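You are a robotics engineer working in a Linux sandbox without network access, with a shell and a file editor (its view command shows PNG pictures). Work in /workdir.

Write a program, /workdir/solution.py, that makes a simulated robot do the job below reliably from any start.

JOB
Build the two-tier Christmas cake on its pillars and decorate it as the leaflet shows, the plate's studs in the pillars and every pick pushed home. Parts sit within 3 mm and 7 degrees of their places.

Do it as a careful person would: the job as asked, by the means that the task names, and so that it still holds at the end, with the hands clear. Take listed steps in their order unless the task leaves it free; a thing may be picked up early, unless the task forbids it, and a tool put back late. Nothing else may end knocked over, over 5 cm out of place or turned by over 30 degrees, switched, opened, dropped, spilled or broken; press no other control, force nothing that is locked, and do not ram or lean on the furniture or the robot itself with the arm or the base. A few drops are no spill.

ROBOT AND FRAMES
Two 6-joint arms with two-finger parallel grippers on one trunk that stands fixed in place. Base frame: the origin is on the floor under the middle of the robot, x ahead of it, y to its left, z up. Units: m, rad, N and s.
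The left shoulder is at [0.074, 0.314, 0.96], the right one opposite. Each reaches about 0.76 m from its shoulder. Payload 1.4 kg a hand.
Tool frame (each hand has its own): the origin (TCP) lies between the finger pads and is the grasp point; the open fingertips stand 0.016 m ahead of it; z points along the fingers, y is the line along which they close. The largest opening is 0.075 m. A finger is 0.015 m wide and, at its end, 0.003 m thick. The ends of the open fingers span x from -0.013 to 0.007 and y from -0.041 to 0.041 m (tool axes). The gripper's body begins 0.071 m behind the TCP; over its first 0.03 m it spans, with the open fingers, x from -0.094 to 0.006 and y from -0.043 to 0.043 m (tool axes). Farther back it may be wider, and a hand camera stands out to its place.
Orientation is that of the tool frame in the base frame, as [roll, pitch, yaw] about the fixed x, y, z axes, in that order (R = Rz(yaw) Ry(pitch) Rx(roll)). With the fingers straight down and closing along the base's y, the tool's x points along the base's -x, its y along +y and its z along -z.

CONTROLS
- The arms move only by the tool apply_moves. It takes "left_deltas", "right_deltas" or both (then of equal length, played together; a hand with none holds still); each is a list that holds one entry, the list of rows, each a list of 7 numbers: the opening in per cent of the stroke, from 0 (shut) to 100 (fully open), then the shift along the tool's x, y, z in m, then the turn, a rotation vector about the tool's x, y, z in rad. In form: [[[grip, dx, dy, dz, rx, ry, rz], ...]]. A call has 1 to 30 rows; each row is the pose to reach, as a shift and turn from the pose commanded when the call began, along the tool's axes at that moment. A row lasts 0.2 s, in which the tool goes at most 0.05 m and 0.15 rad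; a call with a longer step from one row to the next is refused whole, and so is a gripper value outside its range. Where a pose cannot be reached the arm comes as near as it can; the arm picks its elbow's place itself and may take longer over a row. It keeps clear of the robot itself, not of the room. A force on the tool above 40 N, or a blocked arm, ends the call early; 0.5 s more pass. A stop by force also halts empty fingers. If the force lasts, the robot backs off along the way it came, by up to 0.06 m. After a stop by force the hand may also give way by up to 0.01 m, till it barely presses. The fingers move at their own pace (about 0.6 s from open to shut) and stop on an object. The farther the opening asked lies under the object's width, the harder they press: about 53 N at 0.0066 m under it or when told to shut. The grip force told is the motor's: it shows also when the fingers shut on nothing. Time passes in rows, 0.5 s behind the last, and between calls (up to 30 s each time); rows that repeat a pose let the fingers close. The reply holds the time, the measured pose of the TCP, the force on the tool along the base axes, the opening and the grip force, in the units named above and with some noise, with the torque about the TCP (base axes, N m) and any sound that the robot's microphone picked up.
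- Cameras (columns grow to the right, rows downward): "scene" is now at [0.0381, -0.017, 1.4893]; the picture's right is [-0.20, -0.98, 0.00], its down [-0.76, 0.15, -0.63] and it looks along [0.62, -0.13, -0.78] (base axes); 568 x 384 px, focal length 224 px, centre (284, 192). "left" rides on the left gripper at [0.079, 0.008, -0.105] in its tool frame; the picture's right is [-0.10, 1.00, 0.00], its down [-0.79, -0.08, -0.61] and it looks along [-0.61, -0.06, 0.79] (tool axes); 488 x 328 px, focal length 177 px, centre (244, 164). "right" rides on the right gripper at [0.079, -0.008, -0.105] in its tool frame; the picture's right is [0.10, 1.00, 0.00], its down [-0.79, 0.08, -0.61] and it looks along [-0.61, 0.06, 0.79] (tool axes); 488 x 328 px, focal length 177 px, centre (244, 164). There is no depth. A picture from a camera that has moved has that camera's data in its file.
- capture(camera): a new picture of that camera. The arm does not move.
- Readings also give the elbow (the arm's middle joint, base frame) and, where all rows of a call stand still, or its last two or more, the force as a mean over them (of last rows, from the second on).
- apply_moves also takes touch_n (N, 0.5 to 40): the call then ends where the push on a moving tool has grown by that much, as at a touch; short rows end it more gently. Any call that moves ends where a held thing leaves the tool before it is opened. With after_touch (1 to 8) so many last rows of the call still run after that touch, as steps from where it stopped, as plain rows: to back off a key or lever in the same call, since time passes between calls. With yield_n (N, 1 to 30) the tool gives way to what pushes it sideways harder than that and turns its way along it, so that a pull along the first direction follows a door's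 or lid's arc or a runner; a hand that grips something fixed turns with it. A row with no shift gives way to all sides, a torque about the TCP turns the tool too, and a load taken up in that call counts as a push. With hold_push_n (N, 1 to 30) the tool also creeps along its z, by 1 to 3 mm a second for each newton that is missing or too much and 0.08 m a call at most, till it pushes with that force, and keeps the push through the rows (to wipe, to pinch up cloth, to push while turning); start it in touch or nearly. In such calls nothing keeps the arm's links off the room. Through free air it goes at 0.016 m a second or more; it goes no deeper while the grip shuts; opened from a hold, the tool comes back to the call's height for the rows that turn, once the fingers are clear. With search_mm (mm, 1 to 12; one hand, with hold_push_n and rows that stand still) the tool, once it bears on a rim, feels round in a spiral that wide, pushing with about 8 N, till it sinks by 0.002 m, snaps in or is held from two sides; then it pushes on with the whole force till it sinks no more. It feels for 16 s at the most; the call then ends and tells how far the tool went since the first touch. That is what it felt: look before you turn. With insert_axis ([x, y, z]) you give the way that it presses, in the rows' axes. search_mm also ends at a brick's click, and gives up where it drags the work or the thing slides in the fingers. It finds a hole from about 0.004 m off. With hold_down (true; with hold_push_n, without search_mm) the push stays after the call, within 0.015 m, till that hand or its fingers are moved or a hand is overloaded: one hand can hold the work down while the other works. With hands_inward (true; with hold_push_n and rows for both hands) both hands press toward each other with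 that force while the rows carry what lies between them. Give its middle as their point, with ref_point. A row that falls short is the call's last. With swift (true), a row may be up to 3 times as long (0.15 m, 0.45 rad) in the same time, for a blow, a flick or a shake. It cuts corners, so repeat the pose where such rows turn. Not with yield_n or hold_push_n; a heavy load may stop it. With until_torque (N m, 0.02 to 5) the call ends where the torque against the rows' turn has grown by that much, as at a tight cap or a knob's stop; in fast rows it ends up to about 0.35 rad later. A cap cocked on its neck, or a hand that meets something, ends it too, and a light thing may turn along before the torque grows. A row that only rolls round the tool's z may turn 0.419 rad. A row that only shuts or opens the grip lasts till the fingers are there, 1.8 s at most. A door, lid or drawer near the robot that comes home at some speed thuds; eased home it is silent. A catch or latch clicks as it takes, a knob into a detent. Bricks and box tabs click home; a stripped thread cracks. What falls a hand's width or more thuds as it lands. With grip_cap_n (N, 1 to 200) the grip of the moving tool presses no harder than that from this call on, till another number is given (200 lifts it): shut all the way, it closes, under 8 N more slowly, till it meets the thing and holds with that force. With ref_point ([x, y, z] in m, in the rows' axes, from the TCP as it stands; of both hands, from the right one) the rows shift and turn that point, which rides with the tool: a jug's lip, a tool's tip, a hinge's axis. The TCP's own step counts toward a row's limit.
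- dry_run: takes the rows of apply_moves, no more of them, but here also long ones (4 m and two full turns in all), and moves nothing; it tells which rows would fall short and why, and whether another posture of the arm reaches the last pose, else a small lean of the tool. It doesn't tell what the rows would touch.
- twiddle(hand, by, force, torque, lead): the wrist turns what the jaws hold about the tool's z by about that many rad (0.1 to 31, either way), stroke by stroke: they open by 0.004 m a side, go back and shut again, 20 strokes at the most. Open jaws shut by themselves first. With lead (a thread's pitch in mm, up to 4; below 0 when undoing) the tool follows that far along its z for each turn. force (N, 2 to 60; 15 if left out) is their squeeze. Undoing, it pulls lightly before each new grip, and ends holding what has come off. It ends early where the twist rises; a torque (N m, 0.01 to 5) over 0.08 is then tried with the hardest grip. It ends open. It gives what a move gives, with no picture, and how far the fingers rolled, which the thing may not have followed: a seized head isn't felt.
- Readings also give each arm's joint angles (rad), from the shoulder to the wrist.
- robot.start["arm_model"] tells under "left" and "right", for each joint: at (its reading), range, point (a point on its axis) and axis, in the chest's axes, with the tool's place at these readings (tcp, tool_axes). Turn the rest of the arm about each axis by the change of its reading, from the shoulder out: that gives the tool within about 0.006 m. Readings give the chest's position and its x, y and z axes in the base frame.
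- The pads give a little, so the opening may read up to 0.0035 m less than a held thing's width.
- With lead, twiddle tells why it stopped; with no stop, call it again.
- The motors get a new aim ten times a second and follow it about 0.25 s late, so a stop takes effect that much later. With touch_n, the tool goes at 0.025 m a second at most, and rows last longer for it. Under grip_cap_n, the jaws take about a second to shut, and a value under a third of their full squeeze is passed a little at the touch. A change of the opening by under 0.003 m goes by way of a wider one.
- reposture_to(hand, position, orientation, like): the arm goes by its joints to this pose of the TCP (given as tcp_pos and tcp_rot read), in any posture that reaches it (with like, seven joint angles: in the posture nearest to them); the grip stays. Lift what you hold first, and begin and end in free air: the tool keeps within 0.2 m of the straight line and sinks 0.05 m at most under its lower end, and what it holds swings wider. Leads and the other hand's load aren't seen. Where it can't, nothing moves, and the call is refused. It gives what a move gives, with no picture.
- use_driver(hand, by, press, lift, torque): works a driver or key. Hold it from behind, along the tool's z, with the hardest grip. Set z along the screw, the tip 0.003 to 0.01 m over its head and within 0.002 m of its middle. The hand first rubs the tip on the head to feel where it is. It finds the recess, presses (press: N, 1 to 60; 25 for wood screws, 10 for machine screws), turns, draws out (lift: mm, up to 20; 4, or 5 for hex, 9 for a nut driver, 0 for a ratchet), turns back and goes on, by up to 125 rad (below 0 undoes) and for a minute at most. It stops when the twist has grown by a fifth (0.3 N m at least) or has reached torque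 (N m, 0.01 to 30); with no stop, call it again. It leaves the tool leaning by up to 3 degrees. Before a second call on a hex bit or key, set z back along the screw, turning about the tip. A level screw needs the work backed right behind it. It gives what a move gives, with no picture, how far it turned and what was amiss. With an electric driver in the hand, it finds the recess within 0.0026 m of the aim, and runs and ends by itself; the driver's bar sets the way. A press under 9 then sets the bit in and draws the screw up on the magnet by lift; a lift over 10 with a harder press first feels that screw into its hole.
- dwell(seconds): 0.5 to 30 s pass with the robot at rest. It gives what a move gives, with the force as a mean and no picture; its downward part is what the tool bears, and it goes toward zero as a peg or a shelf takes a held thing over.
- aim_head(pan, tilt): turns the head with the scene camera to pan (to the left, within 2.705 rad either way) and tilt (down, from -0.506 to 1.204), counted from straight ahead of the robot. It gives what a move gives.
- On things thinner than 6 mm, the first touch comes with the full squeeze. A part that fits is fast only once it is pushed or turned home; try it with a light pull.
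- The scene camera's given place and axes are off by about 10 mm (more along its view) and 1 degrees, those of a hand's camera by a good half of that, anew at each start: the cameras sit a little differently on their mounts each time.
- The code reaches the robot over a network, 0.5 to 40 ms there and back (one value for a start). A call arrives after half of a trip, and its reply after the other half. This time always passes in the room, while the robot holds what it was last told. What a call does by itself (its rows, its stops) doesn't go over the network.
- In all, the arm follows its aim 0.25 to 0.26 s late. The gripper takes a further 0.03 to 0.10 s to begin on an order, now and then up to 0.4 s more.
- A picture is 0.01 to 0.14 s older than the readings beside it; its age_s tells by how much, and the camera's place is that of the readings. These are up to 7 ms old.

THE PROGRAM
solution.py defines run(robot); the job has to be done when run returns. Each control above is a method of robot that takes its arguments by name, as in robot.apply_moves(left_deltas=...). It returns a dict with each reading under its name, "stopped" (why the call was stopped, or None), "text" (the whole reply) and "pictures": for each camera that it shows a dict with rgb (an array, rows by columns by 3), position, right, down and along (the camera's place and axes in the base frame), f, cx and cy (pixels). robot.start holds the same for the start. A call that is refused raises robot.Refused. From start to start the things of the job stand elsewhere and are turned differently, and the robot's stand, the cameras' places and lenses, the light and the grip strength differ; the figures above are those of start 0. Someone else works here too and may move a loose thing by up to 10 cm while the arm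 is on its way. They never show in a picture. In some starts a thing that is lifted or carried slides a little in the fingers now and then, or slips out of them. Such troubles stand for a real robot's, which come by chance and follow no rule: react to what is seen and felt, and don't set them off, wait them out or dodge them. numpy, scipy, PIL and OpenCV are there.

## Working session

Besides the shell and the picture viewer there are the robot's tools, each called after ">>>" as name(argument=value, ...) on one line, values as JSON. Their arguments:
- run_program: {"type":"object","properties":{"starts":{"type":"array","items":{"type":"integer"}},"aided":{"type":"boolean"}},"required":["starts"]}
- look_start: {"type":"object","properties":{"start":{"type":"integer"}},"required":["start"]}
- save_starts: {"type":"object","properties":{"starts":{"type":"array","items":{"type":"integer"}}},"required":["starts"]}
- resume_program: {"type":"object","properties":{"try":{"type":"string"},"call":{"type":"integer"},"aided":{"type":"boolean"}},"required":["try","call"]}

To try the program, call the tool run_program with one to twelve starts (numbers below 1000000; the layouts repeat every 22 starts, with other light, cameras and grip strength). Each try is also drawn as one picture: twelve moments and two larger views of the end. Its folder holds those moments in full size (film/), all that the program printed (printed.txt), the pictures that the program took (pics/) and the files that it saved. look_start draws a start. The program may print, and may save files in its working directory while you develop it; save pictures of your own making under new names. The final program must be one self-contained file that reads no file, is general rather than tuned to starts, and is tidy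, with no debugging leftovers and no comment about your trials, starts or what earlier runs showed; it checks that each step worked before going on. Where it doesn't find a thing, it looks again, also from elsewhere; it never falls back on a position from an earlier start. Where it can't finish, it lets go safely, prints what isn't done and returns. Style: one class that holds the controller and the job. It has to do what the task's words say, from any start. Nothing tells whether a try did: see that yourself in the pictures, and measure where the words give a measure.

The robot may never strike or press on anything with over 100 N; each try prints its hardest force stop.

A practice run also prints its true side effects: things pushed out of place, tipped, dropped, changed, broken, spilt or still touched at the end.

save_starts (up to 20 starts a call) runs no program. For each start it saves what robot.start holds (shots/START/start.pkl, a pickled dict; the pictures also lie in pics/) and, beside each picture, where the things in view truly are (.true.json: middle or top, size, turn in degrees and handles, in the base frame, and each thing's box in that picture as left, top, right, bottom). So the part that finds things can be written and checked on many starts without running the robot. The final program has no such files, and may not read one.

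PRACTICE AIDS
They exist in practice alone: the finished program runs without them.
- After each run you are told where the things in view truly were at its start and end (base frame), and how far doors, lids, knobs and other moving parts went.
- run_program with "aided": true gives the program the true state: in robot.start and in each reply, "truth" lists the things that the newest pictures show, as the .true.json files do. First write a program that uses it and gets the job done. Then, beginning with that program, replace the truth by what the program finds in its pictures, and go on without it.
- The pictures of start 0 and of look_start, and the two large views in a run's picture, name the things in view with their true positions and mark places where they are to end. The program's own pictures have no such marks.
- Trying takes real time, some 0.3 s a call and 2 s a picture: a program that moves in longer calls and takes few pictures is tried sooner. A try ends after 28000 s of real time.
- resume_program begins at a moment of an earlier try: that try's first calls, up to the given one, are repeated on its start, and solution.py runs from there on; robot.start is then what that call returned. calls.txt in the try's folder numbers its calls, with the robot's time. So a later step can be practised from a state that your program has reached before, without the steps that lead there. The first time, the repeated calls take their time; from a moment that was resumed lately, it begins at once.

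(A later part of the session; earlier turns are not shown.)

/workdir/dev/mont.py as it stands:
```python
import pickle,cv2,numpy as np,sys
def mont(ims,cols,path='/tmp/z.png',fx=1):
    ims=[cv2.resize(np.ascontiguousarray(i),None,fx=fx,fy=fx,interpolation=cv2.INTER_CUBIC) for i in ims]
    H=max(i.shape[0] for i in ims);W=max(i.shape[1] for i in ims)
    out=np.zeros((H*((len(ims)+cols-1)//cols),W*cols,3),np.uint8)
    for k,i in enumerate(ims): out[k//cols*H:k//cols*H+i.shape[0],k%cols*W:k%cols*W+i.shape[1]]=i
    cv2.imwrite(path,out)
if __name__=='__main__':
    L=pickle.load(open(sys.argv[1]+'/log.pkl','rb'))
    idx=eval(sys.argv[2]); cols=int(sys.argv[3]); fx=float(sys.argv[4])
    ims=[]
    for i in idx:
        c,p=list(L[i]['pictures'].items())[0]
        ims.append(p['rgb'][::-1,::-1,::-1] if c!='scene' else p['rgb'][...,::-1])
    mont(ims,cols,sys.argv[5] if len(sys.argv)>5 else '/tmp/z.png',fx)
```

```bash
cd /workdir; cat src/h_small.py dev/harness.py dev/lg.sh dev/blob.py dev/build.py
```

```text
    # ------------------------------------------------------------ the small cake, which is too wide for one hand

    @staticmethod
    def pinch(hand, tilt, gap=0.0):
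        """A shut hand's pose, in the small cake's frame, with the back of a finger against the cake's side."""
        side = SIDE[hand]
        axes = hand_axes(0, tilt) @ rotation([side * 11 * DEG, 0, 0])
        return pose([0, side * (0.045 + gap), 0.032] - axes @ [0, -side * 0.0062, 0], axes)

    def stance(self, point, rise, tilt):
        """The cost and yaw of the best way for both hands to stand about the small cake at point."""
        def cost(yaw):
            return 0.5 * yaw ** 2 + sum(self.hardship(hand, upright(point, yaw) @ self.pinch(hand, tilt, 0.012), rise,
                                                      2 * MM, ["small cake"]) for hand in HANDS)

        return min((cost(yaw), yaw) for yaw in np.arange(-48, 25, 8) * DEG)

    def plan_lift(self):
        """The hands' tilt and yaws for the carry, and the place on the table from which it can be done."""
        here, seat = self.world("small cake")[:3, 3], place(self.world("plate"), PLATE_TOP * MM * UP)
        rise = (PEG_TOP - PLATE_TOP + 18) * MM
        _, tilt, last = min((tilt + cost, tilt, yaw) for tilt in np.arange(52, 71, 3) * DEG
                            for cost, yaw in [self.stance(seat, rise, tilt)])
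        grid = [np.array([self.table_edge + x, y, TABLE_Z]) for x in (0.08, 0.11, 0.14) for y in np.arange(-0.32, -0.09, 0.03)]
        options = []
        for point in [here, *grid]:
            dragged = point is not here
            if not dragged or self.gap(np.linspace(here, point, 12)[2:] + 0.012 * UP, ("small cake", "table", *HANDS), 0.09) > 0.07:
                cost, first = self.stance(point, seat[2] + rise - TABLE_Z, tilt)
                options.append(Record(cost=cost + dragged * (0.3 + length(point - here)), dragged=dragged, point=point,
                                      tilt=tilt, first=first, last=last))
        best = min(options, key=lambda option: option.cost)
        if best.cost == np.inf:
            raise Trouble("the hands cannot take the small cake to its place")
        return best

    def drag(self, goal):
        """Hooks the right hand's fingers behind the small cake and draws it over the table."""
        name, hand, arm = "small cake", "right", self.arms["right"]

        def hook(point, out, up, tilt):
            x, y, _ = self.world(name)[:3, 3] - goal
            yaw = np.arctan2(y, x)
            axes = hand_axes(yaw, tilt)
            return pose(point + polar(0.0415 + out, yaw, 0.059 + up) - axes @ [0.007, 0, -0.012], axes)

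        def steepest(point, up):
            for tilt in np.arange(10, 72, 3) * DEG:
                if self.joints_for(hand, hook(point, 0.008, up, tilt), 0.012) is not None:
                    return tilt
            raise Trouble("the small cake is out of reach")

        start = self.world(name)[:3, 3]
        tilt = steepest(start, 0.035)
        self.set_grip(hand, 0.05)
        self.travel(hand, hook(start, -0.04, 0.07, tilt))
        self.see([name], hand)
        start = self.world(name)[:3, 3]
        self.slide(hand, hook(start, 0.008, 0.035, tilt))
        self.slide(hand, hook(start, 0.006, 0, tilt))
        for point in np.linspace(start, goal, int(length(goal - start) / 0.07) + 2)[1:]:
            arm.push = 2 * (goal - start) / length(goal - start) - 2 * ramp(tilt, 35 * DEG, 55 * DEG) * UP
            tilt = max(steepest(point, 0), tilt - 15 * DEG)
            self.say('lag', tilt / DEG, self.slide(hand, hook(point, 0, 0, tilt), learn=0) * 1e3, self.reading['right_force'])
        arm.push = np.zeros(3)
        self.slide(hand, hook(goal, 0.012, 0.005, tilt))
        self.slide(hand, hook(goal, 0.012, 0.07, tilt))
        self.reset(name, None, pose(goal), spread((12, 12, 0.2), 0.05))
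        self.watch(hand, goal)
        self.see([name], hand)
        self.tell('dragged', goal * 1e3, self.truth_of(name))

    def carry(self, plan, T, gap=0.0, squeeze=0.0, weight=0.0):
        """Moves both hands together to their places about the small cake at T."""
        goals = {hand: T @ self.pinch(hand, plan.tilt, gap) for hand in HANDS}
        count = max(len(between(self.world(hand), goal, 0.015)) for hand, goal in goals.items())
        for hand, arm in self.arms.items():
            arm.push = T[:3, :3] @ [0, -SIDE[hand] * squeeze, weight / 2]
        paths = {hand: self.track(hand, between(self.world(hand), goal, count=count)) for hand, goal in goals.items()}
        self.follow(paths, 0.0 if squeeze else 0.7)
        self.say('carry', T[:3, 3] * 1e3, gap, squeeze, *[((goals[h] - self.world(h))[:3, 3] * 1e3, self.reading[h + '_force']) for h in HANDS])

    def fetch(self):
        """Brings the small cake to where both hands can lift it."""
        for _ in range(3):
            plan = self.plan_lift()
            self.tell('plan', plan.dragged, plan.point * 1e3, plan.tilt / DEG, plan.first / DEG, plan.last / DEG, plan.cost, self.reading['time'])
            if not plan.dragged:
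                return plan
            self.drag(plan.point)
        raise Trouble("the small cake does not come within reach")

    def over_peg(self):
        """Looks at the held small cake; tells how far it is beside the peg and over the plate, in mm."""
        self.loosen("small cake", spread(2, 2))
        self.see(["small cake", "plate"], *HANDS)
        x, y, z = (inverse(self.world("plate")) @ self.world("small cake"))[:3, 3] / MM
        self.say('over peg', (self.world('small cake') - self.world('plate'))[:3, 3] * 1e3, rotation_vector(self.world('small cake')) / DEG, *[((inverse(self.world('small cake')) @ self.world(h))[:3, 3] * 1e3, self.reading[h + '_force']) for h in HANDS], self.truth_of('small cake'), self.reading['time'])
        return np.hypot(x, y), z - PLATE_TOP

    def steer(self, height, step, gain=0.5):
        """Brings the held small cake upright to a height over the plate, at an even squeeze."""
        cake = self.world("small cake")
        goal = upright(place(self.world("plate"), (PLATE_TOP + height) * MM * UP), yaw_of(cake))
        held = {hand: inverse(cake) @ self.world(hand) for hand in HANDS}
        slack = held["left"][1, 3] - held["right"][1, 3] - SPAN
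        self.creep({hand: goal @ shifted(held[hand], [0, -SIDE[hand] * slack / 2, 0]) for hand in HANDS},
                   step * MM, most=0.012, gain=gain)

    def thread(self):
        """Lowers the held small cake over the peg onto the plate."""
        peg = PEG_TOP - PLATE_TOP
        self.over_peg()
        self.steer(peg + 11, 1.5)
        self.over_peg()
        for _ in range(4):
            for _ in range(3):
                self.steer(peg + 4, 1)
                if self.over_peg()[0] < 1.5:
                    break
            self.steer(peg - 10, 2, 0.35)
            if self.over_peg()[1] < peg - 5:
                break
        else:
            raise Trouble("the small cake does not find the peg")
        for _ in range(3):
            self.steer(0, 3, 0.25)
            if self.over_peg()[1] < 2.5:
                break

    def stack(self):
        """Takes the small cake between the backs of both hands and sets it on the plate."""
        name, plan = "small cake", self.fetch()
        cake = self.things[name]

        def source():
            return upright(self.world(name)[:3, 3], plan.first)

        for hand in HANDS[::-1]:
            self.set_grip(hand, 2 * MM)
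            self.travel(hand, shifted(source(), 0.08 * UP) @ self.pinch(hand, plan.tilt, 0.025), False)
            self.see([name], hand)
        self.carry(plan, source(), 0.018)
        self.see([name], *HANDS)
        start, over = source(), upright(place(self.world("plate"), (PEG_TOP + 22) * MM * UP), plan.last)
        high = upright([*start[:2, 3], over[2, 3]], plan.first)
        self.carry(plan, start, 0.01)
        self.carry(plan, start, 0, SQUEEZE)
        self.reset(name, "right", inverse(self.world("right")) @ shifted(start, -5 * MM * UP), spread(4, 3))
        cake.solids = small_cake(SQUASH)
        try:
            self.carry(plan, shifted(start, 0.025 * UP), 0, SQUEEZE, WEIGHT)
            self.see([name], *HANDS)
            self.say(self.truth_of(name))
            self.carry(plan, high, 0, SQUEEZE, WEIGHT)
            self.carry(plan, over, 0, SQUEEZE, WEIGHT)
            self.thread()
            end, carrier = upright(self.world(name)[:3, 3], plan.last), "plate"
        except Trouble as trouble:
            self.tell('TROUBLE in carry', trouble)
            if self.world("right")[2, 3] > 0.9:
                self.carry(plan, over, 0, SQUEEZE, WEIGHT)
                self.carry(plan, high, 0, SQUEEZE, WEIGHT)
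            self.carry(plan, shifted(start, 0.025 * UP), 0, SQUEEZE, WEIGHT)
            self.carry(plan, shifted(start, 8 * MM * UP), 0, SQUEEZE)
            end, carrier = start, None
        cake.solids = MODELS[name]
        self.attach(name, carrier)
        self.carry(plan, shifted(end, 0.01 * UP), 0.022)
        self.carry(plan, shifted(end, polar(-0.05, yaw_of(end), 0.045)), 0.03)
        if carrier is None:
            self.reset(name, None, start, spread((8, 8, 0.2), 0.05))
            raise Trouble("the small cake had to be set down again")
        seat = pose(PLATE_TOP * MM * UP)
        self.reset(name, "plate", seat, spread(3, 3))
        self.see([name], *HANDS)
        self.tell('released', to_twist(inverse(seat) @ cake.T) * [1e3, 1e3, 1e3, 57, 57, 57], self.truth_of(name))
        self.confirm(name, "plate", seat)
import os, pickle, time
np.set_printoptions(precision=1, suppress=True, linewidth=200, formatter={'float': lambda x: '%.1f' % x})
TRUE = {'large fruit cake': 'cake', 'separator plate': 'plate', 'small fruit cake': 'small cake', 'pillar block': 'block',
        'cake pillar': 'pillar', 'holly pick': 'holly', 'sugar fir tree': 'tree', 'snowflake topper': 'snowflake'}


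class Spy:
    def __init__(s, robot): s.r = robot; s.start = robot.start; s.Refused = robot.Refused; s.calls = 0; s.truth = robot.start.get('truth'); s.log = []
    def __getattr__(s, n):
        def call(**k):
            s.calls += 1
            r = getattr(s.r, n)(**k)
            if 'truth' in r: s.truth = r['truth']
            if r.get('stopped'): open('log.txt', 'a').write('c%d == STOPPED %s\n' % (s.calls, r['stopped']))
            t = r.get('text', '')
            for w in ('sound', 'click', 'thud', 'hear'):
                if w in t:
                    open('log.txt', 'a').write('c%d == SOUND %s\n' % (s.calls, [l for l in t.splitlines() if w in l])); break
            s.log.append((n, k, r))
            return r
        return call


def draw(b, view, fits={}, k=3):
    im = cv2.resize((255 * (view.image / 255) ** .8)[..., ::-1].astype('u1'), None, fx=k, fy=k, interpolation=cv2.INTER_CUBIC)
    C = inverse(b.world(view.camera))
    for name, t in b.things.items():
        if not t.solids: continue
        others = [(x.solids, C @ b.world(o)) for o, x in b.things.items() if o != name and x.solids]
        l = outline(view, t.solids, C @ b.world(name), others)
        for u in pixels(view, place(C @ b.world(name), l.points)): cv2.circle(im, tuple(((u + .5) * k).astype(int)), 1, (255, 0, 0), -1)
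    return im[::-1, ::-1] if view.camera != 'scene camera' else im


class Dev(CakeBuilder):
    verbose = False
    def __init__(s, robot):
        s.shots = 0; s.notes = ''; s.states = []
        super().__init__(Spy(robot))
    def make_view(s, camera, picture):
        s.view = super().make_view(camera, picture); return s.view
    def fit(s, view, name):
        r = super().fit(view, name)
        if r is not None: s.notes += ' %s:%d/%.2f/%.1f' % (name.replace(' ', ''), r.count, r.support, r.surprise)
        return r
    def observe(s, view, name, support):
        r = super().observe(view, name, support)
        if r is False: s.notes += '!'
        return r
    def picture(s, c):
        v = super().picture(c); v.raw = s.robot.log[-1][2]['pictures'][c]; v.truth = s.robot.truth; v.call = s.robot.calls; s.robot.log = []
        return v
    def record(s, view):
        if not hasattr(view, 'raw') or hasattr(view, 'done'): return
        s.flush(); view.done = True; s.pending = view
        s.states.append((pickle.dumps(({n: (t.parent, t.T, t.rows) for n, t in s.things.items()}, s.covariance, s.arms)), view.camera[:-7], view.raw, view.truth))
    def take_in(s, view):
        s.record(view); return super().take_in(view)
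    def locate(s, view, name):
        s.record(view); return super().locate(view, name)
    def flush(s):
        if getattr(s, 'pending', None) is None: return
        open('fits.txt', 'a').write('#%d c%d %s%s\n' % (s.shots, s.pending.call, s.pending.camera[:-7], s.notes))
        s.shots += 1; s.pending = None; s.notes = ''
    def look(s, *cameras):
        r = super().look(*cameras); s.flush(); return r
    def truth_of(s, name):
        T = s.world(name); c = [t for t in s.robot.truth or [] if name.startswith(TRUE.get(t['name'], '?'))]
        if not c: return 'unseen'
        t = min(c, key=lambda t: length(np.array(t['centre']) - T[:3, 3]))
        P = np.vstack([x.points for x in s.things[name].solids]); mid = (P.max(0) + P.min(0)) / 2
        return 'true %s tilt %s yaw %s | est %s lean %.1f yaw %.0f' % (t['centre'], t['tilt'], t['yaw'], ' '.join('%.4f' % v for v in place(T, mid)), lean_of(T) / DEG, yaw_of(T) / DEG)
    def felt(s, h):
        a = s.arms[h]; return (s.solve(h, a.command, a.joints)[0] - a.joints) * 1e3
    def save(s): pickle.dump(s.states, open('states.pkl', 'wb'))
    def say(s, *a): open('log.txt', 'a').write('#%d c%d ' % (s.shots, s.robot.calls) + ' '.join('%.1f' % x if isinstance(x, float) else str(x) for x in a) + '\n')
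    def tell(s, *a): s.say('==', *a)
    def checkpoint(s, tag):
        s.flush(); d = {k: v for k, v in vars(s).items() if k not in ('robot', 'states', 'view', 'pending')}
        pickle.dump((s.robot.calls, d), open('ck_%s.pkl' % tag, 'wb')); s.say('checkpoint', tag)


def resumed(robot, blob):
    import base64, zlib
    calls, d = pickle.loads(zlib.decompress(base64.b85decode(blob)))
    b = Dev.__new__(Dev); vars(b).update(d); b.robot = Spy(robot); b.robot.calls = calls; b.states = []; b.shots = 0
    for n, t in b.things.items():
        if kind_of(n) in MODELS: t.solids = MODELS[kind_of(n)]
    return b
#!/bin/bash
# lg.sh run from-call to-call
awk -v a=$2 -v b=$3 '{c=($1 ~ /^#/)?$2:$1; sub("c","",c); if (c+0>=a && c+0<=b) print}' /workdir/runs/$1/log.txt | grep -v checkpoint | sed -e 's/; the commanded pose.*//' -e 's/array(//g' | cut -c1-${4:-200}
"""blob.py run tag -> /tmp/blob.py; prints the call to resume from"""
import sys,pickle,zlib,base64
calls,d=pickle.load(open(f'/workdir/runs/{sys.argv[1]}/ck_{sys.argv[2]}.pkl','rb'))
for n,t in d['things'].items():
    if n not in ('left','right','table') and t.solids: t.solids=()
d['reading']={k:v for k,v in d['reading'].items() if k!='pictures'}
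open('/tmp/blob.py','w').write('BLOB=%r\n'%base64.b85encode(zlib.compress(pickle.dumps((calls,d))))); print('call',calls)
import sys,glob
parts=sorted(glob.glob('/workdir/src/[a-z]_*.py'))
s=''.join(open(p).read() for p in parts if not (len(sys.argv)>1 and p.endswith('z_run.py')))
for p in sys.argv[1:]: s+='\n\n'+open(p).read()
open('/workdir/solution.py','w').write(s)
```

```bash
cd /workdir; for s in 5 12 17 21; do echo "=== $s"; c=$(grep "checkpoint small" runs/032_start$s/log.txt | awk '{print $2}' | tr -d c); dev/lg.sh 032_start$s $c 2000 260 | head -30; done
```

```text
=== 5
#188 c661 == plate [1.3 -0.2 2.0 0.2 0.1 -0.1] true [0.565, -0.054, 0.913] tilt 0 yaw -108.0 | est 0.5718 -0.0549 0.9124 lean 0.2 yaw 12
#188 c661 == plan True [440.0 -230.0 740.0] 52.0 0.0 0.0 0.5 839.2
#189 c669 lag 28.0 [4.1 0.4 5.1] [2.4, -0.2, 1.1]
#189 c670 lag 13.0 [8.7 -0.9 4.6] [1.2, -0.9, -0.8]
#189 c671 lag 10.0 [8.1 -0.4 2.7] [3.0, -0.3, -0.8]
#190 c676 == dragged [440.0 -230.0 740.0] true [0.427, -0.229, 0.77] tilt 0 yaw -68.0 | est 0.4332 -0.2301 0.7703 lean 0.0 yaw -0
#190 c676 == plan False [433.2 -230.1 740.2] 52.0 0.0 0.0 0.0 897.6
#192 c684 carry [433.2 -229.6 740.3] 0.0 0.0 ([-0.4, 0.1, -1.4]), [-0.8, -0.2, 0.4]) ([2.3, -1.5, 1.3]), [-0.3, 0.2, 2.7])
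#194 c687 carry [433.0 -229.6 740.4] 0.0 0.0 ([0.5, 1.6, -2.9]), [-0.6, 4.1, 1.1]) ([0.6, 0.7, -0.5]), [0.5, -1.2, 0.3])
#194 c688 carry [433.0 -229.6 740.4] 0 6.0 ([0.0, 7.1, -7.2]), [-2.6, 9.3, 3.6]) ([-1.6, -3.0, -2.4]), [-2.8, -6.5, 4.2])
#194 c689 carry [433.0 -229.6 765.4] 0 6.0 ([1.6, 8.9, -5.2]), [0.7, 4.4, -3.9]) ([-0.9, -2.2, -0.7]), [-1.0, -3.9, -4.2])
#196 c691 true [0.43, -0.23, 0.79] tilt 2 yaw -68.0 | est 0.4341 -0.2318 0.7904 lean 2.6 yaw 3
#196 c692 carry [433.0 -229.6 957.6] 0 6.0 ([2.9, 4.6, -10.9]), [-2.7, 9.8, -3.9]) ([-4.3, -3.0, -4.7]), [-0.3, -5.0, -2.6])
#196 c693 carry [572.3 -54.2 957.6] 0 6.0 ([1.3, 6.4, -4.1]), [-0.5, 5.6, -0.8]) ([-0.6, -5.5, -5.3]), [-3.2, -6.8, -3.2])
#198 c695 over peg [4.0 -1.9 52.0] [-1.4 -0.2 1.0] ([-2.8, 47.9, 41.6]), [-0.5, 5.6, -0.8]) ([-2.1, -47.9, 41.9]), [-3.2, -6.8, -3.2]) true [0.569, -0.055, 0.98] tilt 1 yaw -67.0 | est 0.5761 -0.0550 0.9802 lean 1.4 yaw 1 951.1
#200 c700 over peg [-1.9 -0.4 42.5] [0.9 1.0 -0.0] ([-2.5, 48.4, 42.0]), [2.4, 3.7, -3.5]) ([-2.8, -47.5, 43.2]), [0.0, -4.5, -1.3]) true [0.564, -0.054, 0.971] tilt 1 yaw -69.0 | est 0.5708 -0.0547 0.9708 lean 1.4 yaw -0 954.0
#202 c705 over peg [-1.0 -0.0 40.8] [-0.7 0.6 0.2] ([-2.3, 48.6, 42.6]), [3.5, 1.0, -2.5]) ([-2.6, -48.3, 43.1]), [2.8, -4.1, -0.9]) true [0.565, -0.053, 0.969] tilt 1 yaw -69.0 | est 0.5715 -0.0535 0.9690 lean 0.9 yaw 0 956.8
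#204 c714 over peg [0.9 -1.7 31.7] [-1.7 1.4 -2.4] ([-6.1, 46.9, 44.1]), [3.5, 3.5, 0.5]) ([-0.4, -45.7, 43.6]), [0.2, -4.0, 0.7]) true [0.568, -0.053, 0.959] tilt 2 yaw -67.0 | est 0.5739 -0.0547 0.9599 lean 2.2 yaw -2 962.8
#208 c722 over peg [2.8 -4.2 31.9] [-3.4 18.1 -7.8] ([-17.4, 46.7, 40.4]), [3.5, 2.3, 2.5]) ([-4.3, -42.7, 39.5]), [2.4, -3.6, 3.1]) true [0.573, -0.052, 0.958] tilt 19 yaw -69.0 | est 0.5843 -0.0570 0.9586 lean 18.4 yaw -9 966.4
#212 c736 == TROUBLE in carry the small cake is not seen where it should be
#212 c737 carry [572.3 -54.2 957.6] 0 6.0 ([-1.0, 6.5, -9.1]), [-4.1, 6.8, -2.9]) ([-4.2, -7.6, -11.1]), [-2.1, -5.6, -1.6])
#212 c738 carry [433.0 -229.6 957.6] 0 6.0 ([2.0, 8.7, -5.4]), [-2.6, 10.0, -2.8]) ([-2.0, -3.8, -4.5]), [2.5, -4.7, -1.9])
c739 == SOUND ['heard: thud']
#212 c739 carry [433.0 -229.6 765.4] 0 6.0 ([-2.1, 29.6, -24.5]), [-0.2, 0.2, 0.6]) ([-3.9, -17.0, -9.1]), [-0.9, -1.6, 2.5])
#212 c740 carry [433.0 -229.6 748.4] 0 6.0 ([-3.0, 33.2, -28.9]), [-0.4, -0.2, 5.6]) ([3.0, -16.4, -1.8]), [0.4, -0.2, 0.5])
#212 c741 carry [433.0 -229.6 750.4] 0.0 0.0 ([-12.8, 14.8, -22.5]), [-0.2, -0.4, 6.9]) ([-0.3, 1.4, 0.4]), [-0.5, 0.5, -0.1])
#212 c742 carry [383.0 -229.6 785.4] 0.0 0.0 ([9.7, -14.2, 17.4]), [0.7, -0.3, -1.6]) ([-1.5, 0.1, 0.4]), [1.2, 0.2, -1.3])
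#212 c742 == TROUBLE the small cake had to be set down again 1002.6
#215 c755 == TROUBLE the small cake cannot be found 1031.7
#219 c763 == TROUBLE the small cake cannot be found 1039.5
=== 12
#181 c608 == plate [1.8 -0.1 1.6 0.0 0.3 -0.0] true [0.619, -0.038, 0.912] tilt 0 yaw -98.0 | est 0.6142 -0.0502 0.9122 lean 0.2 yaw 21
#181 c608 == plan True [488.0 -200.0 740.0] 52.0 0.0 0.0 0.4 743.3
#182 c616 lag 16.0 [6.3 -0.8 0.9] [-0.4, -1.2, -0.8]
#182 c617 lag 10.0 [5.4 -0.1 2.0] [4.2, -0.3, -1.1]
#183 c621 == dragged [488.0 -200.0 740.0] true [0.492, -0.19, 0.77] tilt 0 yaw -90.0 | est 0.4851 -0.2000 0.7702 lean 0.0 yaw -0
#183 c621 == plan False [485.1 -199.9 740.0] 52.0 0.0 0.0 0.0 789.3
#185 c629 carry [484.7 -199.8 740.2] 0.0 0.0 ([-0.0, 0.2, -3.3]), [-2.0, 1.8, 0.6]) ([0.7, 0.2, 0.5]), [-1.1, -0.7, 1.9])
#187 c632 carry [484.7 -199.4 740.2] 0.0 0.0 ([0.5, -0.6, -0.1]), [-1.4, 1.8, 1.8]) ([-3.7, 2.4, -2.7]), [-1.4, -0.6, 1.0])
#187 c633 carry [484.7 -199.4 740.2] 0 6.0 ([2.4, 5.9, -5.8]), [-4.0, 10.3, 2.8]) ([-2.4, -4.4, -3.3]), [0.3, -6.8, 3.0])
#187 c634 carry [484.7 -199.4 765.2] 0 6.0 ([0.6, 7.0, -5.6]), [2.0, 2.7, -3.2]) ([-0.7, -4.1, -0.8]), [1.4, -5.3, -4.3])
#189 c636 true [0.495, -0.19, 0.79] tilt 1 yaw -91.0 | est 0.4869 -0.1987 0.7911 lean 1.1 yaw 2
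#189 c637 carry [484.7 -199.4 957.5] 0 6.0 ([2.1, 1.8, -8.7]), [-4.4, 9.5, -3.8]) ([-3.6, -4.8, -3.2]), [0.7, -4.9, -3.2])
#189 c638 carry [614.3 -49.5 957.5] 0 6.0 ([2.4, 6.7, -4.7]), [-0.8, 5.9, -2.4]) ([1.0, -7.6, -4.7]), [-4.1, -7.2, -2.9])
#191 c640 over peg [1.4 0.5 51.6] [-0.4 -0.6 -0.5] ([-1.8, 47.4, 41.7]), [-0.8, 5.9, -2.4]) ([0.9, -48.1, 42.6]), [-4.1, -7.2, -2.9]) true [0.62, -0.037, 0.98] tilt 1 yaw -90.0 | est 0.6152 -0.0488 0.9797 lean 0.7 yaw -0 841.6
#193 c645 over peg [-1.8 -2.1 44.4] [-3.6 0.4 0.2] ([-0.8, 47.6, 42.9]), [2.5, 3.5, -1.7]) ([-0.0, -49.4, 42.1]), [-2.1, -6.0, -3.3]) true [0.617, -0.038, 0.972] tilt 3 yaw -90.0 | est 0.6126 -0.0497 0.9725 lean 3.6 yaw 0 844.4
#195 c650 over peg [-0.9 2.4 39.8] [4.9 0.2 -1.2] ([-3.8, 48.7, 42.6]), [-0.4, 4.4, -2.0]) ([3.1, -48.2, 43.7]), [4.4, -2.6, -0.3]) true [0.618, -0.037, 0.968] tilt 4 yaw -88.0 | est 0.6134 -0.0497 0.9678 lean 4.9 yaw -1 847.2
#197 c655 over peg [-1.0 -2.0 39.7] [-3.8 0.7 1.9] ([1.0, 48.4, 44.1]), [5.8, 1.6, -0.5]) ([-1.2, -49.6, 44.2]), [-3.9, -7.1, -3.6]) true [0.618, -0.038, 0.968] tilt 3 yaw -91.0 | est 0.6136 -0.0496 0.9678 lean 3.8 yaw 2 850.2
#199 c660 over peg [-0.0 1.4 37.3] [3.0 0.2 0.1] ([-2.1, 48.9, 45.8]), [-3.2, 7.4, -4.4]) ([1.7, -48.7, 47.0]), [4.1, -3.1, 0.2]) true [0.619, -0.037, 0.966] tilt 3 yaw -89.0 | est 0.6143 -0.0498 0.9654 lean 3.0 yaw 0 853.4
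#201 c667 over peg [0.8 1.1 32.2] [-2.6 4.0 4.5] ([1.6, 44.0, 48.4]), [2.4, 2.6, 1.5]) ([-2.0, -48.4, 49.5]), [1.0, -4.4, 0.3]) true [0.622, -0.038, 0.959] tilt 6 yaw -88.0 | est 0.6172 -0.0471 0.9602 lean 4.8 yaw 4 857.9
#205 c680 == TROUBLE in carry the small cake is not seen where it should be
#205 c681 carry [614.3 -49.5 957.5] 0 6.0 ([2.4, 5.5, -5.9]), [-3.8, 8.5, -3.0]) ([2.3, -7.4, -3.9]), [-3.8, -6.2, -3.7])
#205 c682 carry [484.7 -199.4 957.5] 0 6.0 ([2.2, 28.5, -20.5]), [-1.2, 2.3, -0.4]) ([-4.0, -21.1, -10.7]), [1.6, 0.4, 0.5])
#205 c683 carry [484.7 -199.4 765.2] 0 6.0 ([-2.3, 33.1, -25.4]), [-2.4, 2.4, 0.6]) ([-3.8, -21.2, -10.7]), [-1.5, 0.4, 1.1])
#205 c684 carry [484.7 -199.4 748.2] 0 6.0 ([4.0, 26.7, -14.0]), [-0.6, 0.2, 1.5]) ([5.1, -20.3, -1.6]), [0.8, 0.2, 2.2])
#205 c685 carry [484.7 -199.4 750.2] 0.0 0.0 ([0.9, 1.3, 2.5]), [2.4, -1.9, -1.3]) ([2.0, -2.1, 2.0]), [0.8, -0.2, -1.9])
#205 c686 carry [434.7 -199.4 785.2] 0.0 0.0 ([0.4, -1.6, 2.0]), [1.4, -1.5, -1.6]) ([-0.4, -0.3, -0.4]), [1.3, -0.1, -1.9])
#205 c686 == TROUBLE the small cake had to be set down again 892.0
#208 c699 == TROUBLE the small cake cannot be found 917.7
#212 c707 == TROUBLE the small cake cannot be found 924.4
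#216 c715 == TROUBLE the small cake cannot be found 931.1
=== 17
#172 c602 == plate [1.1 -0.2 1.5 -0.0 0.1 0.1] true [0.597, -0.07, 0.912] tilt 0 yaw -83.0 | est 0.5976 -0.0784 0.9123 lean 0.2 yaw 36
#172 c602 == plan True [440.0 -230.0 740.0] 52.0 -8.0 0.0 0.5 775.8
#173 c610 lag 31.0 [1.1 0.1 2.8] [4.6, -1.0, 0.9]
#173 c611 lag 16.0 [3.5 -0.5 0.8] [-2.4, -1.3, 1.6]
#173 c612 lag 10.0 [2.2 -0.2 2.6] [4.1, -1.1, -1.2]
#173 c613 lag 10.0 [4.1 1.0 2.8] [3.6, -0.3, -0.1]
#174 c618 == dragged [440.0 -230.0 740.0] true [0.44, -0.226, 0.77] tilt 0 yaw -83.0 | est 0.4379 -0.2318 0.7702 lean 0.0 yaw -0
#174 c618 == plan False [437.9 -231.8 740.1] 52.0 -8.0 0.0 0.0 835.0
#176 c626 carry [437.8 -231.5 740.3] 0.0 0.0 ([0.1, 0.7, -2.5]), [-1.9, 3.5, 0.5]) ([1.7, -0.5, 1.0]), [-2.1, -0.7, 1.5])
#178 c629 carry [437.6 -231.4 740.3] 0.0 0.0 ([0.2, 1.5, -2.1]), [-1.5, 2.4, 0.8]) ([0.3, -0.2, 0.2]), [0.6, -0.7, 0.8])
#178 c630 carry [437.6 -231.4 740.3] 0 6.0 ([1.7, 8.2, -8.6]), [-1.1, 8.2, 5.3]) ([-2.8, -2.7, -1.7]), [-3.1, -6.1, 2.7])
#178 c631 carry [437.6 -231.4 765.3] 0 6.0 ([1.2, 8.6, -6.4]), [1.6, 3.1, -2.8]) ([-2.0, -3.3, -1.8]), [-0.8, -4.4, -5.8])
#180 c633 true [0.444, -0.227, 0.789] tilt 2 yaw -81.0 | est 0.4421 -0.2313 0.7898 lean 2.8 yaw -3
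#180 c634 carry [437.6 -231.4 957.7] 0 6.0 ([2.5, 4.0, -11.3]), [-1.2, 9.3, -3.5]) ([-4.6, -1.0, -2.8]), [-0.6, -4.2, -3.8])
#180 c635 carry [598.1 -78.0 957.7] 0 6.0 ([2.0, 7.2, -7.0]), [-4.4, 8.1, -4.5]) ([-0.8, -7.4, -4.7]), [-3.5, -7.8, -2.5])
#182 c637 over peg [4.0 -0.3 52.2] [-1.6 -0.5 -0.7] ([-3.9, 46.7, 44.6]), [-4.4, 8.1, -4.5]) ([-0.4, -48.2, 41.9]), [-3.5, -7.8, -2.5]) true [0.601, -0.07, 0.98] tilt 1 yaw -73.0 | est 0.6016 -0.0773 0.9805 lean 1.7 yaw -1 887.3
#184 c642 over peg [-1.4 0.7 44.8] [1.3 0.5 -0.7] ([-4.5, 48.1, 44.8]), [-2.0, 8.0, -5.4]) ([0.2, -47.7, 42.7]), [3.4, -4.1, -1.5]) true [0.596, -0.07, 0.973] tilt 1 yaw -72.0 | est 0.5967 -0.0778 0.9731 lean 1.4 yaw -1 890.2
#186 c648 over peg [-2.5 0.4 39.2] [-1.2 0.5 1.2] ([-1.9, 47.7, 45.4]), [4.4, 1.0, -1.3]) ([-2.0, -48.6, 43.1]), [2.7, -4.4, -1.5]) true [0.595, -0.069, 0.967] tilt 1 yaw -73.0 | est 0.5956 -0.0766 0.9675 lean 1.3 yaw 1 893.7
#188 c653 over peg [0.3 0.9 41.1] [1.7 -0.1 2.3] ([-1.6, 49.0, 46.7]), [-1.3, 7.2, -3.2]) ([-2.4, -48.5, 45.1]), [1.0, -3.7, 0.0]) true [0.598, -0.07, 0.969] tilt 2 yaw -72.0 | est 0.5982 -0.0777 0.9694 lean 1.7 yaw 2 896.4
#190 c661 over peg [-0.1 0.2 31.9] [-1.2 7.0 1.9] ([-4.5, 46.5, 47.5]), [1.7, 3.5, 0.1]) ([-3.3, -46.6, 49.7]), [2.4, -3.5, 3.2]) true [0.601, -0.07, 0.959] tilt 8 yaw -73.0 | est 0.6015 -0.0768 0.9600 lean 7.1 yaw 2 901.7
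#194 c675 == TROUBLE in carry the small cake is not seen where it should be
#194 c676 carry [598.1 -78.0 957.7] 0 6.0 ([0.6, 7.0, -7.9]), [-1.8, 6.0, -2.6]) ([-4.9, -4.9, -6.1]), [-2.0, -6.0, -2.7])
#194 c677 carry [437.6 -231.4 957.7] 0 6.0 ([3.8, 5.4, -3.5]), [1.2, 4.6, -2.1]) ([-4.1, -7.0, -5.2]), [0.9, -4.3, -0.8])
#194 c678 carry [437.6 -231.4 765.3] 0 6.0 ([-2.5, 11.1, -14.8]), [-1.2, 6.3, 1.0]) ([-14.6, -4.5, -14.3]), [-0.9, -5.5, 3.9])
#194 c679 carry [437.6 -231.4 748.3] 0 6.0 ([-3.5, 14.7, -15.3]), [-0.8, 5.0, 5.8]) ([-25.3, -4.4, -27.1]), [-1.7, -4.0, 9.9])
#194 c680 carry [437.6 -231.4 750.3] 0.0 0.0 ([2.1, 1.3, 3.3]), [0.5, -2.3, -2.1]) ([-0.3, -1.0, -0.4]), [-0.1, -0.5, -0.7])
#194 c681 carry [388.1 -224.4 785.3] 0.0 0.0 ([-0.8, -1.0, 0.7]), [2.3, -2.6, -1.0]) ([-0.9, -0.7, 0.1]), [1.2, 0.8, -1.4])
#194 c681 == TROUBLE the small cake had to be set down again 936.4
#197 c694 == TROUBLE the small cake cannot be found 962.5
#201 c702 == TROUBLE the small cake cannot be found 969.1
=== 21
#175 c597 == plate [1.1 -0.8 1.5 0.1 0.2 -0.3] true [0.602, -0.055, 0.912] tilt 0 yaw -81.0 | est 0.6072 -0.0673 0.9122 lean 0.3 yaw 38
#175 c597 == plan True [446.0 -230.0 740.0] 52.0 -8.0 0.0 0.6 755.4
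#176 c605 lag 40.0 [-0.0 1.1 2.4] [4.2, -1.5, 3.7]
#176 c606 lag 25.0 [2.8 1.1 1.0] [-1.1, 0.5, -0.7]
#176 c607 lag 10.0 [6.7 0.0 0.7] [-1.8, -1.2, -0.6]
#176 c608 lag 10.0 [6.1 0.6 2.2] [3.8, -1.6, -0.4]
#177 c613 == dragged [446.0 -230.0 740.0] true [0.439, -0.222, 0.77] tilt 0 yaw -80.0 | est 0.4404 -0.2299 0.7703 lean 0.0 yaw -0
#177 c613 == plan False [440.4 -229.9 740.1] 52.0 0.0 0.0 0.0 815.9
#179 c621 carry [439.8 -230.2 740.3] 0.0 0.0 ([-1.5, -0.7, -3.3]), [-0.9, 3.0, 1.6]) ([0.5, -1.2, 0.3]), [-0.3, -0.6, 1.5])
#181 c624 carry [439.7 -230.1 740.4] 0.0 0.0 ([2.2, 0.3, -1.4]), [-1.2, 2.1, 0.8]) ([0.8, 0.4, 0.6]), [0.0, -0.9, 1.2])
#181 c625 carry [439.7 -230.1 740.4] 0 6.0 ([-0.5, 6.0, -5.9]), [-1.7, 9.4, 4.0]) ([-2.9, -2.8, -2.5]), [-3.3, -5.5, 3.2])
#181 c626 carry [439.7 -230.1 765.4] 0 6.0 ([0.6, 7.5, -4.4]), [2.5, -0.4, -3.7]) ([-1.9, -2.4, -1.9]), [-0.3, -5.4, -4.1])
#183 c628 true [0.444, -0.224, 0.786] tilt 1 yaw -80.0 | est 0.4440 -0.2316 0.7868 lean 1.2 yaw -0
#183 c629 carry [439.7 -230.1 957.5] 0 6.0 ([1.3, 4.5, -8.3]), [-1.9, 10.2, -4.5]) ([-2.7, -1.9, -2.4]), [-0.1, -5.8, -2.8])
#183 c630 carry [608.1 -66.8 957.5] 0 6.0 ([6.0, 10.5, -4.7]), [-0.8, 4.3, 0.1]) ([-9.6, -5.9, -15.6]), [-3.5, -7.2, -1.2])
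#187 c634 == TROUBLE in carry the small cake is not seen where it should be
#187 c635 carry [608.1 -66.8 957.5] 0 6.0 ([2.5, 8.3, -4.4]), [-0.6, 4.6, 0.3]) ([-9.9, -5.1, -15.1]), [0.9, -6.0, -0.2])
c636 == SOUND ['heard: thud, thud']
#187 c636 carry [439.7 -230.1 957.5] 0 6.0 ([0.8, 27.6, -19.4]), [-2.5, 4.6, -2.1]) ([-5.9, -17.2, -12.7]), [2.4, 0.2, 0.2])
#187 c637 carry [439.7 -230.1 765.4] 0 6.0 ([-1.2, 31.8, -23.6]), [-2.0, 3.0, 0.3]) ([-3.2, -17.7, -8.8]), [0.3, -0.5, 0.3])
#187 c638 carry [439.7 -230.1 748.4] 0 6.0 ([2.5, 25.6, -13.1]), [-2.9, 3.7, 1.0]) ([3.7, -18.2, -1.8]), [-1.0, 1.5, 0.7])
#187 c639 carry [439.7 -230.1 750.4] 0.0 0.0 ([0.0, 1.5, 3.0]), [2.1, -3.9, -1.1]) ([0.1, -0.1, -0.3]), [0.4, 0.4, -2.0])
#187 c640 carry [389.7 -230.1 785.4] 0.0 0.0 ([0.1, -2.0, 2.0]), [1.2, -1.8, -0.1]) ([-1.4, -0.0, -1.0]), [1.4, 0.7, -2.2])
#187 c640 == TROUBLE the small cake had to be set down again 896.2
#190 c653 == TROUBLE the small cake cannot be found 919.6
#194 c661 == TROUBLE the small cake cannot be found 926.6
#198 c669 == TROUBLE the small cake cannot be found 933.8
#199 c669 == GAVE UP it went wrong too often 933.8
```

```bash
cd /workdir; for r in 032_start6 $(ls runs | grep ^031); do echo "=== $r"; grep -E "over peg|released|== plate" runs/$r/log.txt | sed -e 's/array(//g' | cut -c1-260; done; ls runs | tail -40 | tr '\n' ' '
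```

```text
=== 032_start6
#166 c603 == plate right tilt 45 cost 0.84 775.5
#192 c680 == plate [1.1 0.2 9.7 -0.0 -0.0 0.1] true [0.618, -0.05, 0.912] tilt 0 yaw -86.0 | est 0.6204 -0.0442 0.9119 lean 0.1 yaw 34
#192 c685 == plate right tilt 50 cost 0.87 881.2
#221 c758 == plate [1.5 -0.2 1.6 0.0 -0.1 -0.2] true [0.619, -0.049, 0.912] tilt 0 yaw -87.0 | est 0.6210 -0.0437 0.9114 lean 0.1 yaw 34
#231 c791 over peg [3.2 -3.1 49.8] [-2.1 -0.6 -1.8] ([-4.7, 47.0, 46.4]), [-5.0, 7.6, -3.3]) ([-1.0, -47.3, 44.6]), [-3.7, -8.0, -3.2]) true [0.622, -0.052, 0.978] tilt 2 yaw -63.0 | est 0.6243 -0.0448 0.9775 lean 2.2 yaw -2 1059.9
#233 c796 over peg [-2.7 -1.2 42.6] [-1.8 1.2 -0.2] ([-4.0, 47.8, 46.7]), [1.6, 2.8, -0.3]) ([-1.6, -48.2, 44.8]), [3.4, -3.1, -2.8]) true [0.617, -0.05, 0.971] tilt 2 yaw -62.0 | est 0.6195 -0.0430 0.9703 lean 2.1 yaw -0 1062.8
#235 c801 over peg [-3.1 -0.2 37.8] [0.9 0.8 -0.4] ([-4.3, 48.1, 46.9]), [2.4, 1.6, 0.1]) ([-1.1, -48.0, 45.4]), [3.8, -1.4, -2.7]) true [0.616, -0.05, 0.966] tilt 1 yaw -62.0 | est 0.6188 -0.0435 0.9655 lean 1.2 yaw -0 1065.6
#237 c807 over peg [-0.1 1.3 37.8] [0.7 0.4 1.6] ([-2.2, 48.4, 48.7]), [-2.2, 4.5, -3.3]) ([-2.8, -48.9, 51.2]), [2.2, -3.0, -2.9]) true [0.619, -0.049, 0.966] tilt 1 yaw -63.0 | est 0.6217 -0.0419 0.9655 lean 0.8 yaw 2 1069.5
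#239 c815 over peg [-1.2 -0.1 30.1] [-1.0 5.4 -5.0] ([-7.8, 47.2, 52.1]), [2.6, 1.5, 3.2]) ([2.4, -48.3, 53.8]), [3.2, -3.5, 1.8]) true [0.621, -0.05, 0.958] tilt 5 yaw -62.0 | est 0.6233 -0.0426 0.9577 lean 5.5 yaw -5 1074.8
#241 c826 over peg [-1.6 1.2 3.5] [0.2 1.1 3.0] ([-4.0, 49.0, 49.9]), [-2.2, 4.6, 0.2]) ([-4.9, -50.8, 56.5]), [-1.6, -3.3, 1.4]) true [0.619, -0.049, 0.932] tilt 0 yaw -59.0 | est 0.6206 -0.0417 0.9312 lean 1.2 yaw 3 1082.2
#243 c830 == released [-0.1 -0.1 0.1 -0.4 -0.2 1.1] true [0.618, -0.05, 0.932] tilt 0 yaw -59.0 | est 0.6214 -0.0428 0.9318 lean 0.3 yaw 35
=== 031_start0
=== 031_start2
#145 c490 == plate search True true [0.466, -0.339, 0.763] tilt 0 yaw -94.0 | est 0.4623 -0.3595 0.7640 lean 0.0 yaw 24
#145 c490 == plate right tilt 45 cost 0.80 649.3
#170 c555 == plate [1.0 -0.4 1.8 0.2 0.2 -0.0] true [0.598, -0.033, 0.912] tilt 0 yaw -73.0 | est 0.6096 -0.0615 0.9122 lean 0.3 yaw 44
#182 c593 over peg [3.2 -3.1 46.6 -1.5 -2.6 -4.8] true [0.596, -0.036, 0.977] tilt 1 yaw -62.0 | est 0.6114 -0.0630 0.9795 lean 3.0 yaw -5 true [0.598, -0.033, 0.912] tilt 0 yaw -73.0 | est 0.6095 -0.0608 0.9121 lean 0.3 yaw 45
#184 c597 over peg [-0.4 -0.5 38.5 -2.6 -1.7 -2.7] true [0.593, -0.034, 0.968] tilt 6 yaw -62.0 | est 0.6080 -0.0598 0.9714 lean 3.2 yaw -3 true [0.598, -0.033, 0.912] tilt 0 yaw -73.0 | est 0.6094 -0.0608 0.9121 lean 0.3 yaw 45
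#186 c600 over peg [-0.3 -2.5 36.6 -3.5 -0.4 -2.9] true [0.592, -0.034, 0.968] tilt 6 yaw -62.0 | est 0.6089 -0.0614 0.9695 lean 3.5 yaw -3 true [0.598, -0.033, 0.912] tilt 0 yaw -73.0 | est 0.6094 -0.0608 0.9121 lean 0.3 yaw 45
#192 c618 == released [-1.1 6.6 24.3 0.5 -6.2 -3.6] true [0.597, -0.035, 0.932] tilt 0 yaw -76.0 | est 0.6047 -0.0544 0.9570 lean 6.2 yaw -4
=== 031_start5
=== 031_start6
018_start5 019_start5 020_start0 020_start1 020_start13 020_start14 020_start17 020_start19 020_start2 020_start3 020_start4 020_start6 020_start8 021_start5 022_start5 023_start5 024_start5 025_start5 026_start5 027_start5 028_start5 029_start2 029_start5 029_start6 031_start0 031_start2 031_start5 031_start6 032_start0 032_start1 032_start12 032_start13 032_start14 032_start17 032_start21 032_start3 032_start4 032_start5 032_start6 032_start8 
```

```bash
cd /workdir; cat dev/off.py dev/show.py; ls runs/032_start17 | head -30; cat runs/032_start17/printed.txt | head -60
```

```text
import sys,pickle,json,glob,time,os; sys.path.insert(0,'/workdir/dev')
from mont import mont
for f in sorted(glob.glob('/workdir/src/[a-y]_*.py'))[:3]: exec(compile(open(f).read(),f,'exec'))
exec(compile(''.join(open(f).read() for f in sorted(glob.glob('/workdir/src/[a-y]_*.py'))[3:]),'cls','exec'))
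exec(open('/workdir/dev/harness.py').read())
def fresh(start): return CakeBuilder(Record(start=pickle.load(open(f'/workdir/shots/{start}/start.pkl','rb'))))
def truths(start): return json.load(open(f'/workdir/shots/{start}/pics/000_scene.true.json'))['things']
def restore(run,i,start=None):
    S=pickle.load(open(f'/workdir/runs/{run}/states.pkl','rb')) if isinstance(run,str) else run
    state,c,pic,truth=S[i]; things,cov,arms=pickle.loads(state); b=fresh(0); b.arms=arms; b.covariance=cov
    for n,(p,T,rows) in things.items():
        k=kind_of(n)
        b.things[n]=Record(parent=p,T=T,rows=rows,hand=n[:-4] if n.endswith(' arm') else None,solids=hand_solids(round(arms[n].opening/MM,1)) if n in HANDS else furniture(.33) if n=='table' else small_cake(SQUASH) if n=='small cake' and p=='right' else MODELS.get(k,()))
    return b,b.make_view(c,pic),truth
def replay(run,first,last,start=None,show=None):
    """carries the filter through the pictures of a run (joints from the pictures)"""
    S=pickle.load(open(f'/workdir/runs/{run}/states.pkl','rb')); b,v,t=restore(S,first); b.__class__=Dev; ims=[]
    for i in range(first,last+1):
        arms=pickle.loads(S[i][0])[2]
        for h in HANDS:
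            b.note_joints(h,arms[h].joints); b.arms[h].opening=arms[h].opening; b.things[h].solids=hand_solids(round(arms[h].opening/MM,1))
        v=CakeBuilder.make_view(b,S[i][1],S[i][2]); b.notes=''; t0=time.time(); b.take_in(v); print('#%d %s%s %.1fs'%(i,S[i][1],b.notes,time.time()-t0)); ims.append(draw(b,v))
    return b,ims
def relook(S,i):
    b,v,t=restore(S,i); b.__class__=Dev; b.notes=''; b.take_in(v); return b,v,'#%d %s%s'%(i,S[i][1],b.notes)
def layout(start):
    d={}
    for f in glob.glob(f'/workdir/shots/{start}/pics/*.true.json'):
        for t in json.load(open(f))['things']: d[TRUE[t['name']]]=t
    L={n:upright([*d[n]['centre'][:2],TABLE_Z+STANDING[n]*MM],d[n]['yaw']*DEG) for n in STANDING if n in d}
    if 'block' not in L: L['block']=upright([*d['tree']['centre'][:2],TABLE_Z],d['tree']['yaw']*DEG)@pose((.03,.0116,0))
    return L
def ideal(start):
    b=fresh(start); b.furnish(); b.table_edge=.35; b.things['table'].solids=furniture(.33)
    for n,T in layout(start).items(): b.reset(n,None,T,spread(1,1))
    return b
"""show.py run 'idx list' cols half [raw]: crops about the hand's TCP"""
exec(open('/workdir/dev/off.py').read())
run=sys.argv[1]; S=pickle.load(open(f'/workdir/runs/{run}/states.pkl','rb')); ims=[]; half=int(sys.argv[4]); mode=sys.argv[5] if len(sys.argv)>5 else 'o'
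name=sys.argv[6] if len(sys.argv)>6 else None
for i in eval(sys.argv[2]):
    b,v,t=relook(S,i); print(t[:300])
    o=draw(b,v); raw=cv2.resize((255*(v.image/255)**.8)[...,::-1].astype('u1'),None,fx=3,fy=3,interpolation=cv2.INTER_CUBIC)
    u=np.array([244,164.]) if v.camera!='scene camera' else np.array([284,192.])
    if name: u=pixels(v,(inverse(b.world(v.camera))@b.world(name))[:3,3])
    if v.camera!='scene camera': raw=raw[::-1,::-1]; u=np.array([488,328])-u
    for m in mode:
        im=o if m=='o' else raw
        if half: 
            im=cv2.getRectSubPix(np.ascontiguousarray(im),(half*6,half*6),tuple(map(float,u*3))); im=cv2.resize(im,(380,380),interpolation=cv2.INTER_CUBIC)
        else: im=cv2.resize(im,None,fx=.45,fy=.45,interpolation=cv2.INTER_AREA)
        im=np.ascontiguousarray(im); cv2.putText(im,str(i),(5,20),0,.7,(0,255,255),2); ims.append(im)
mont(ims,int(sys.argv[3]))
calls.txt
ck_holly.pkl
ck_pillar.pkl
ck_plate.pkl
ck_small.pkl
ck_tree.pkl
ck_trouble681.pkl
ck_trouble694.pkl
ck_trouble702.pkl
ck_trouble710.pkl
ck_trouble87.pkl
film
film.png
fits.txt
log.txt
pics
printed.txt
solution.py
states.pkl
Setback: the fingers have shut to 27 mm on the holly 3.
Setback: the small cake had to be set down again.
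Setback: the small cake cannot be found.
Setback: the small cake cannot be found.
Setback: the small cake cannot be found.
```

```bash
cd /workdir; python3 dev/show.py 032_start17 '[186,187,188,189,190,191]' 4 70 ro 'small cake'
```

```text
#186 left ALL:111/0.70/1.4 smallcake:255/0.89/1.4 plate:108/0.71/1.9
#187 right ALL:134/0.76/1.2 smallcake:265/0.93/1.5 plate:117/0.71/1.9 holly2:11/0.82/0.5
#188 left ALL:127/0.68/1.0 smallcake:249/0.78/6.1 plate:118/0.67/0.9! plate:118/0.67/0.9
#189 right ALL:148/0.62/3.3 smallcake:269/0.67/3.7! plate:113/0.74/1.4 smallcake:274/0.60/1.6
#190 left ALL:300/0.66/1.3 cake:9/0.84/0.8 smallcake:246/0.01/1.8! plate:135/0.74/4.3 tree:35/0.86/2.2 holly1:27/0.87/2.2 holly2:50/0.67/2.2! pillar1:30/0.85/2.9 pillar2:42/0.75/2.2 pillar3:8/0.50/0.3! smallcake:243/0.06/1.9! holly2:50/0.66/2.3 pillar3:8/0.59/0.3
#191 right ALL:269/0.60/2.4 smallcake:267/0.08/2.3! plate:156/0.75/3.6 tree:22/0.95/2.7 holly1:35/0.49/2.1! holly2:32/0.88/1.3 pillar1:37/0.76/0.6 pillar2:10/1.00/3.3 pillar3:16/0.40/0.5! smallcake:276/0.07/2.9! holly1:35/0.54/1.6 pillar3:16/0.53/0.4
```

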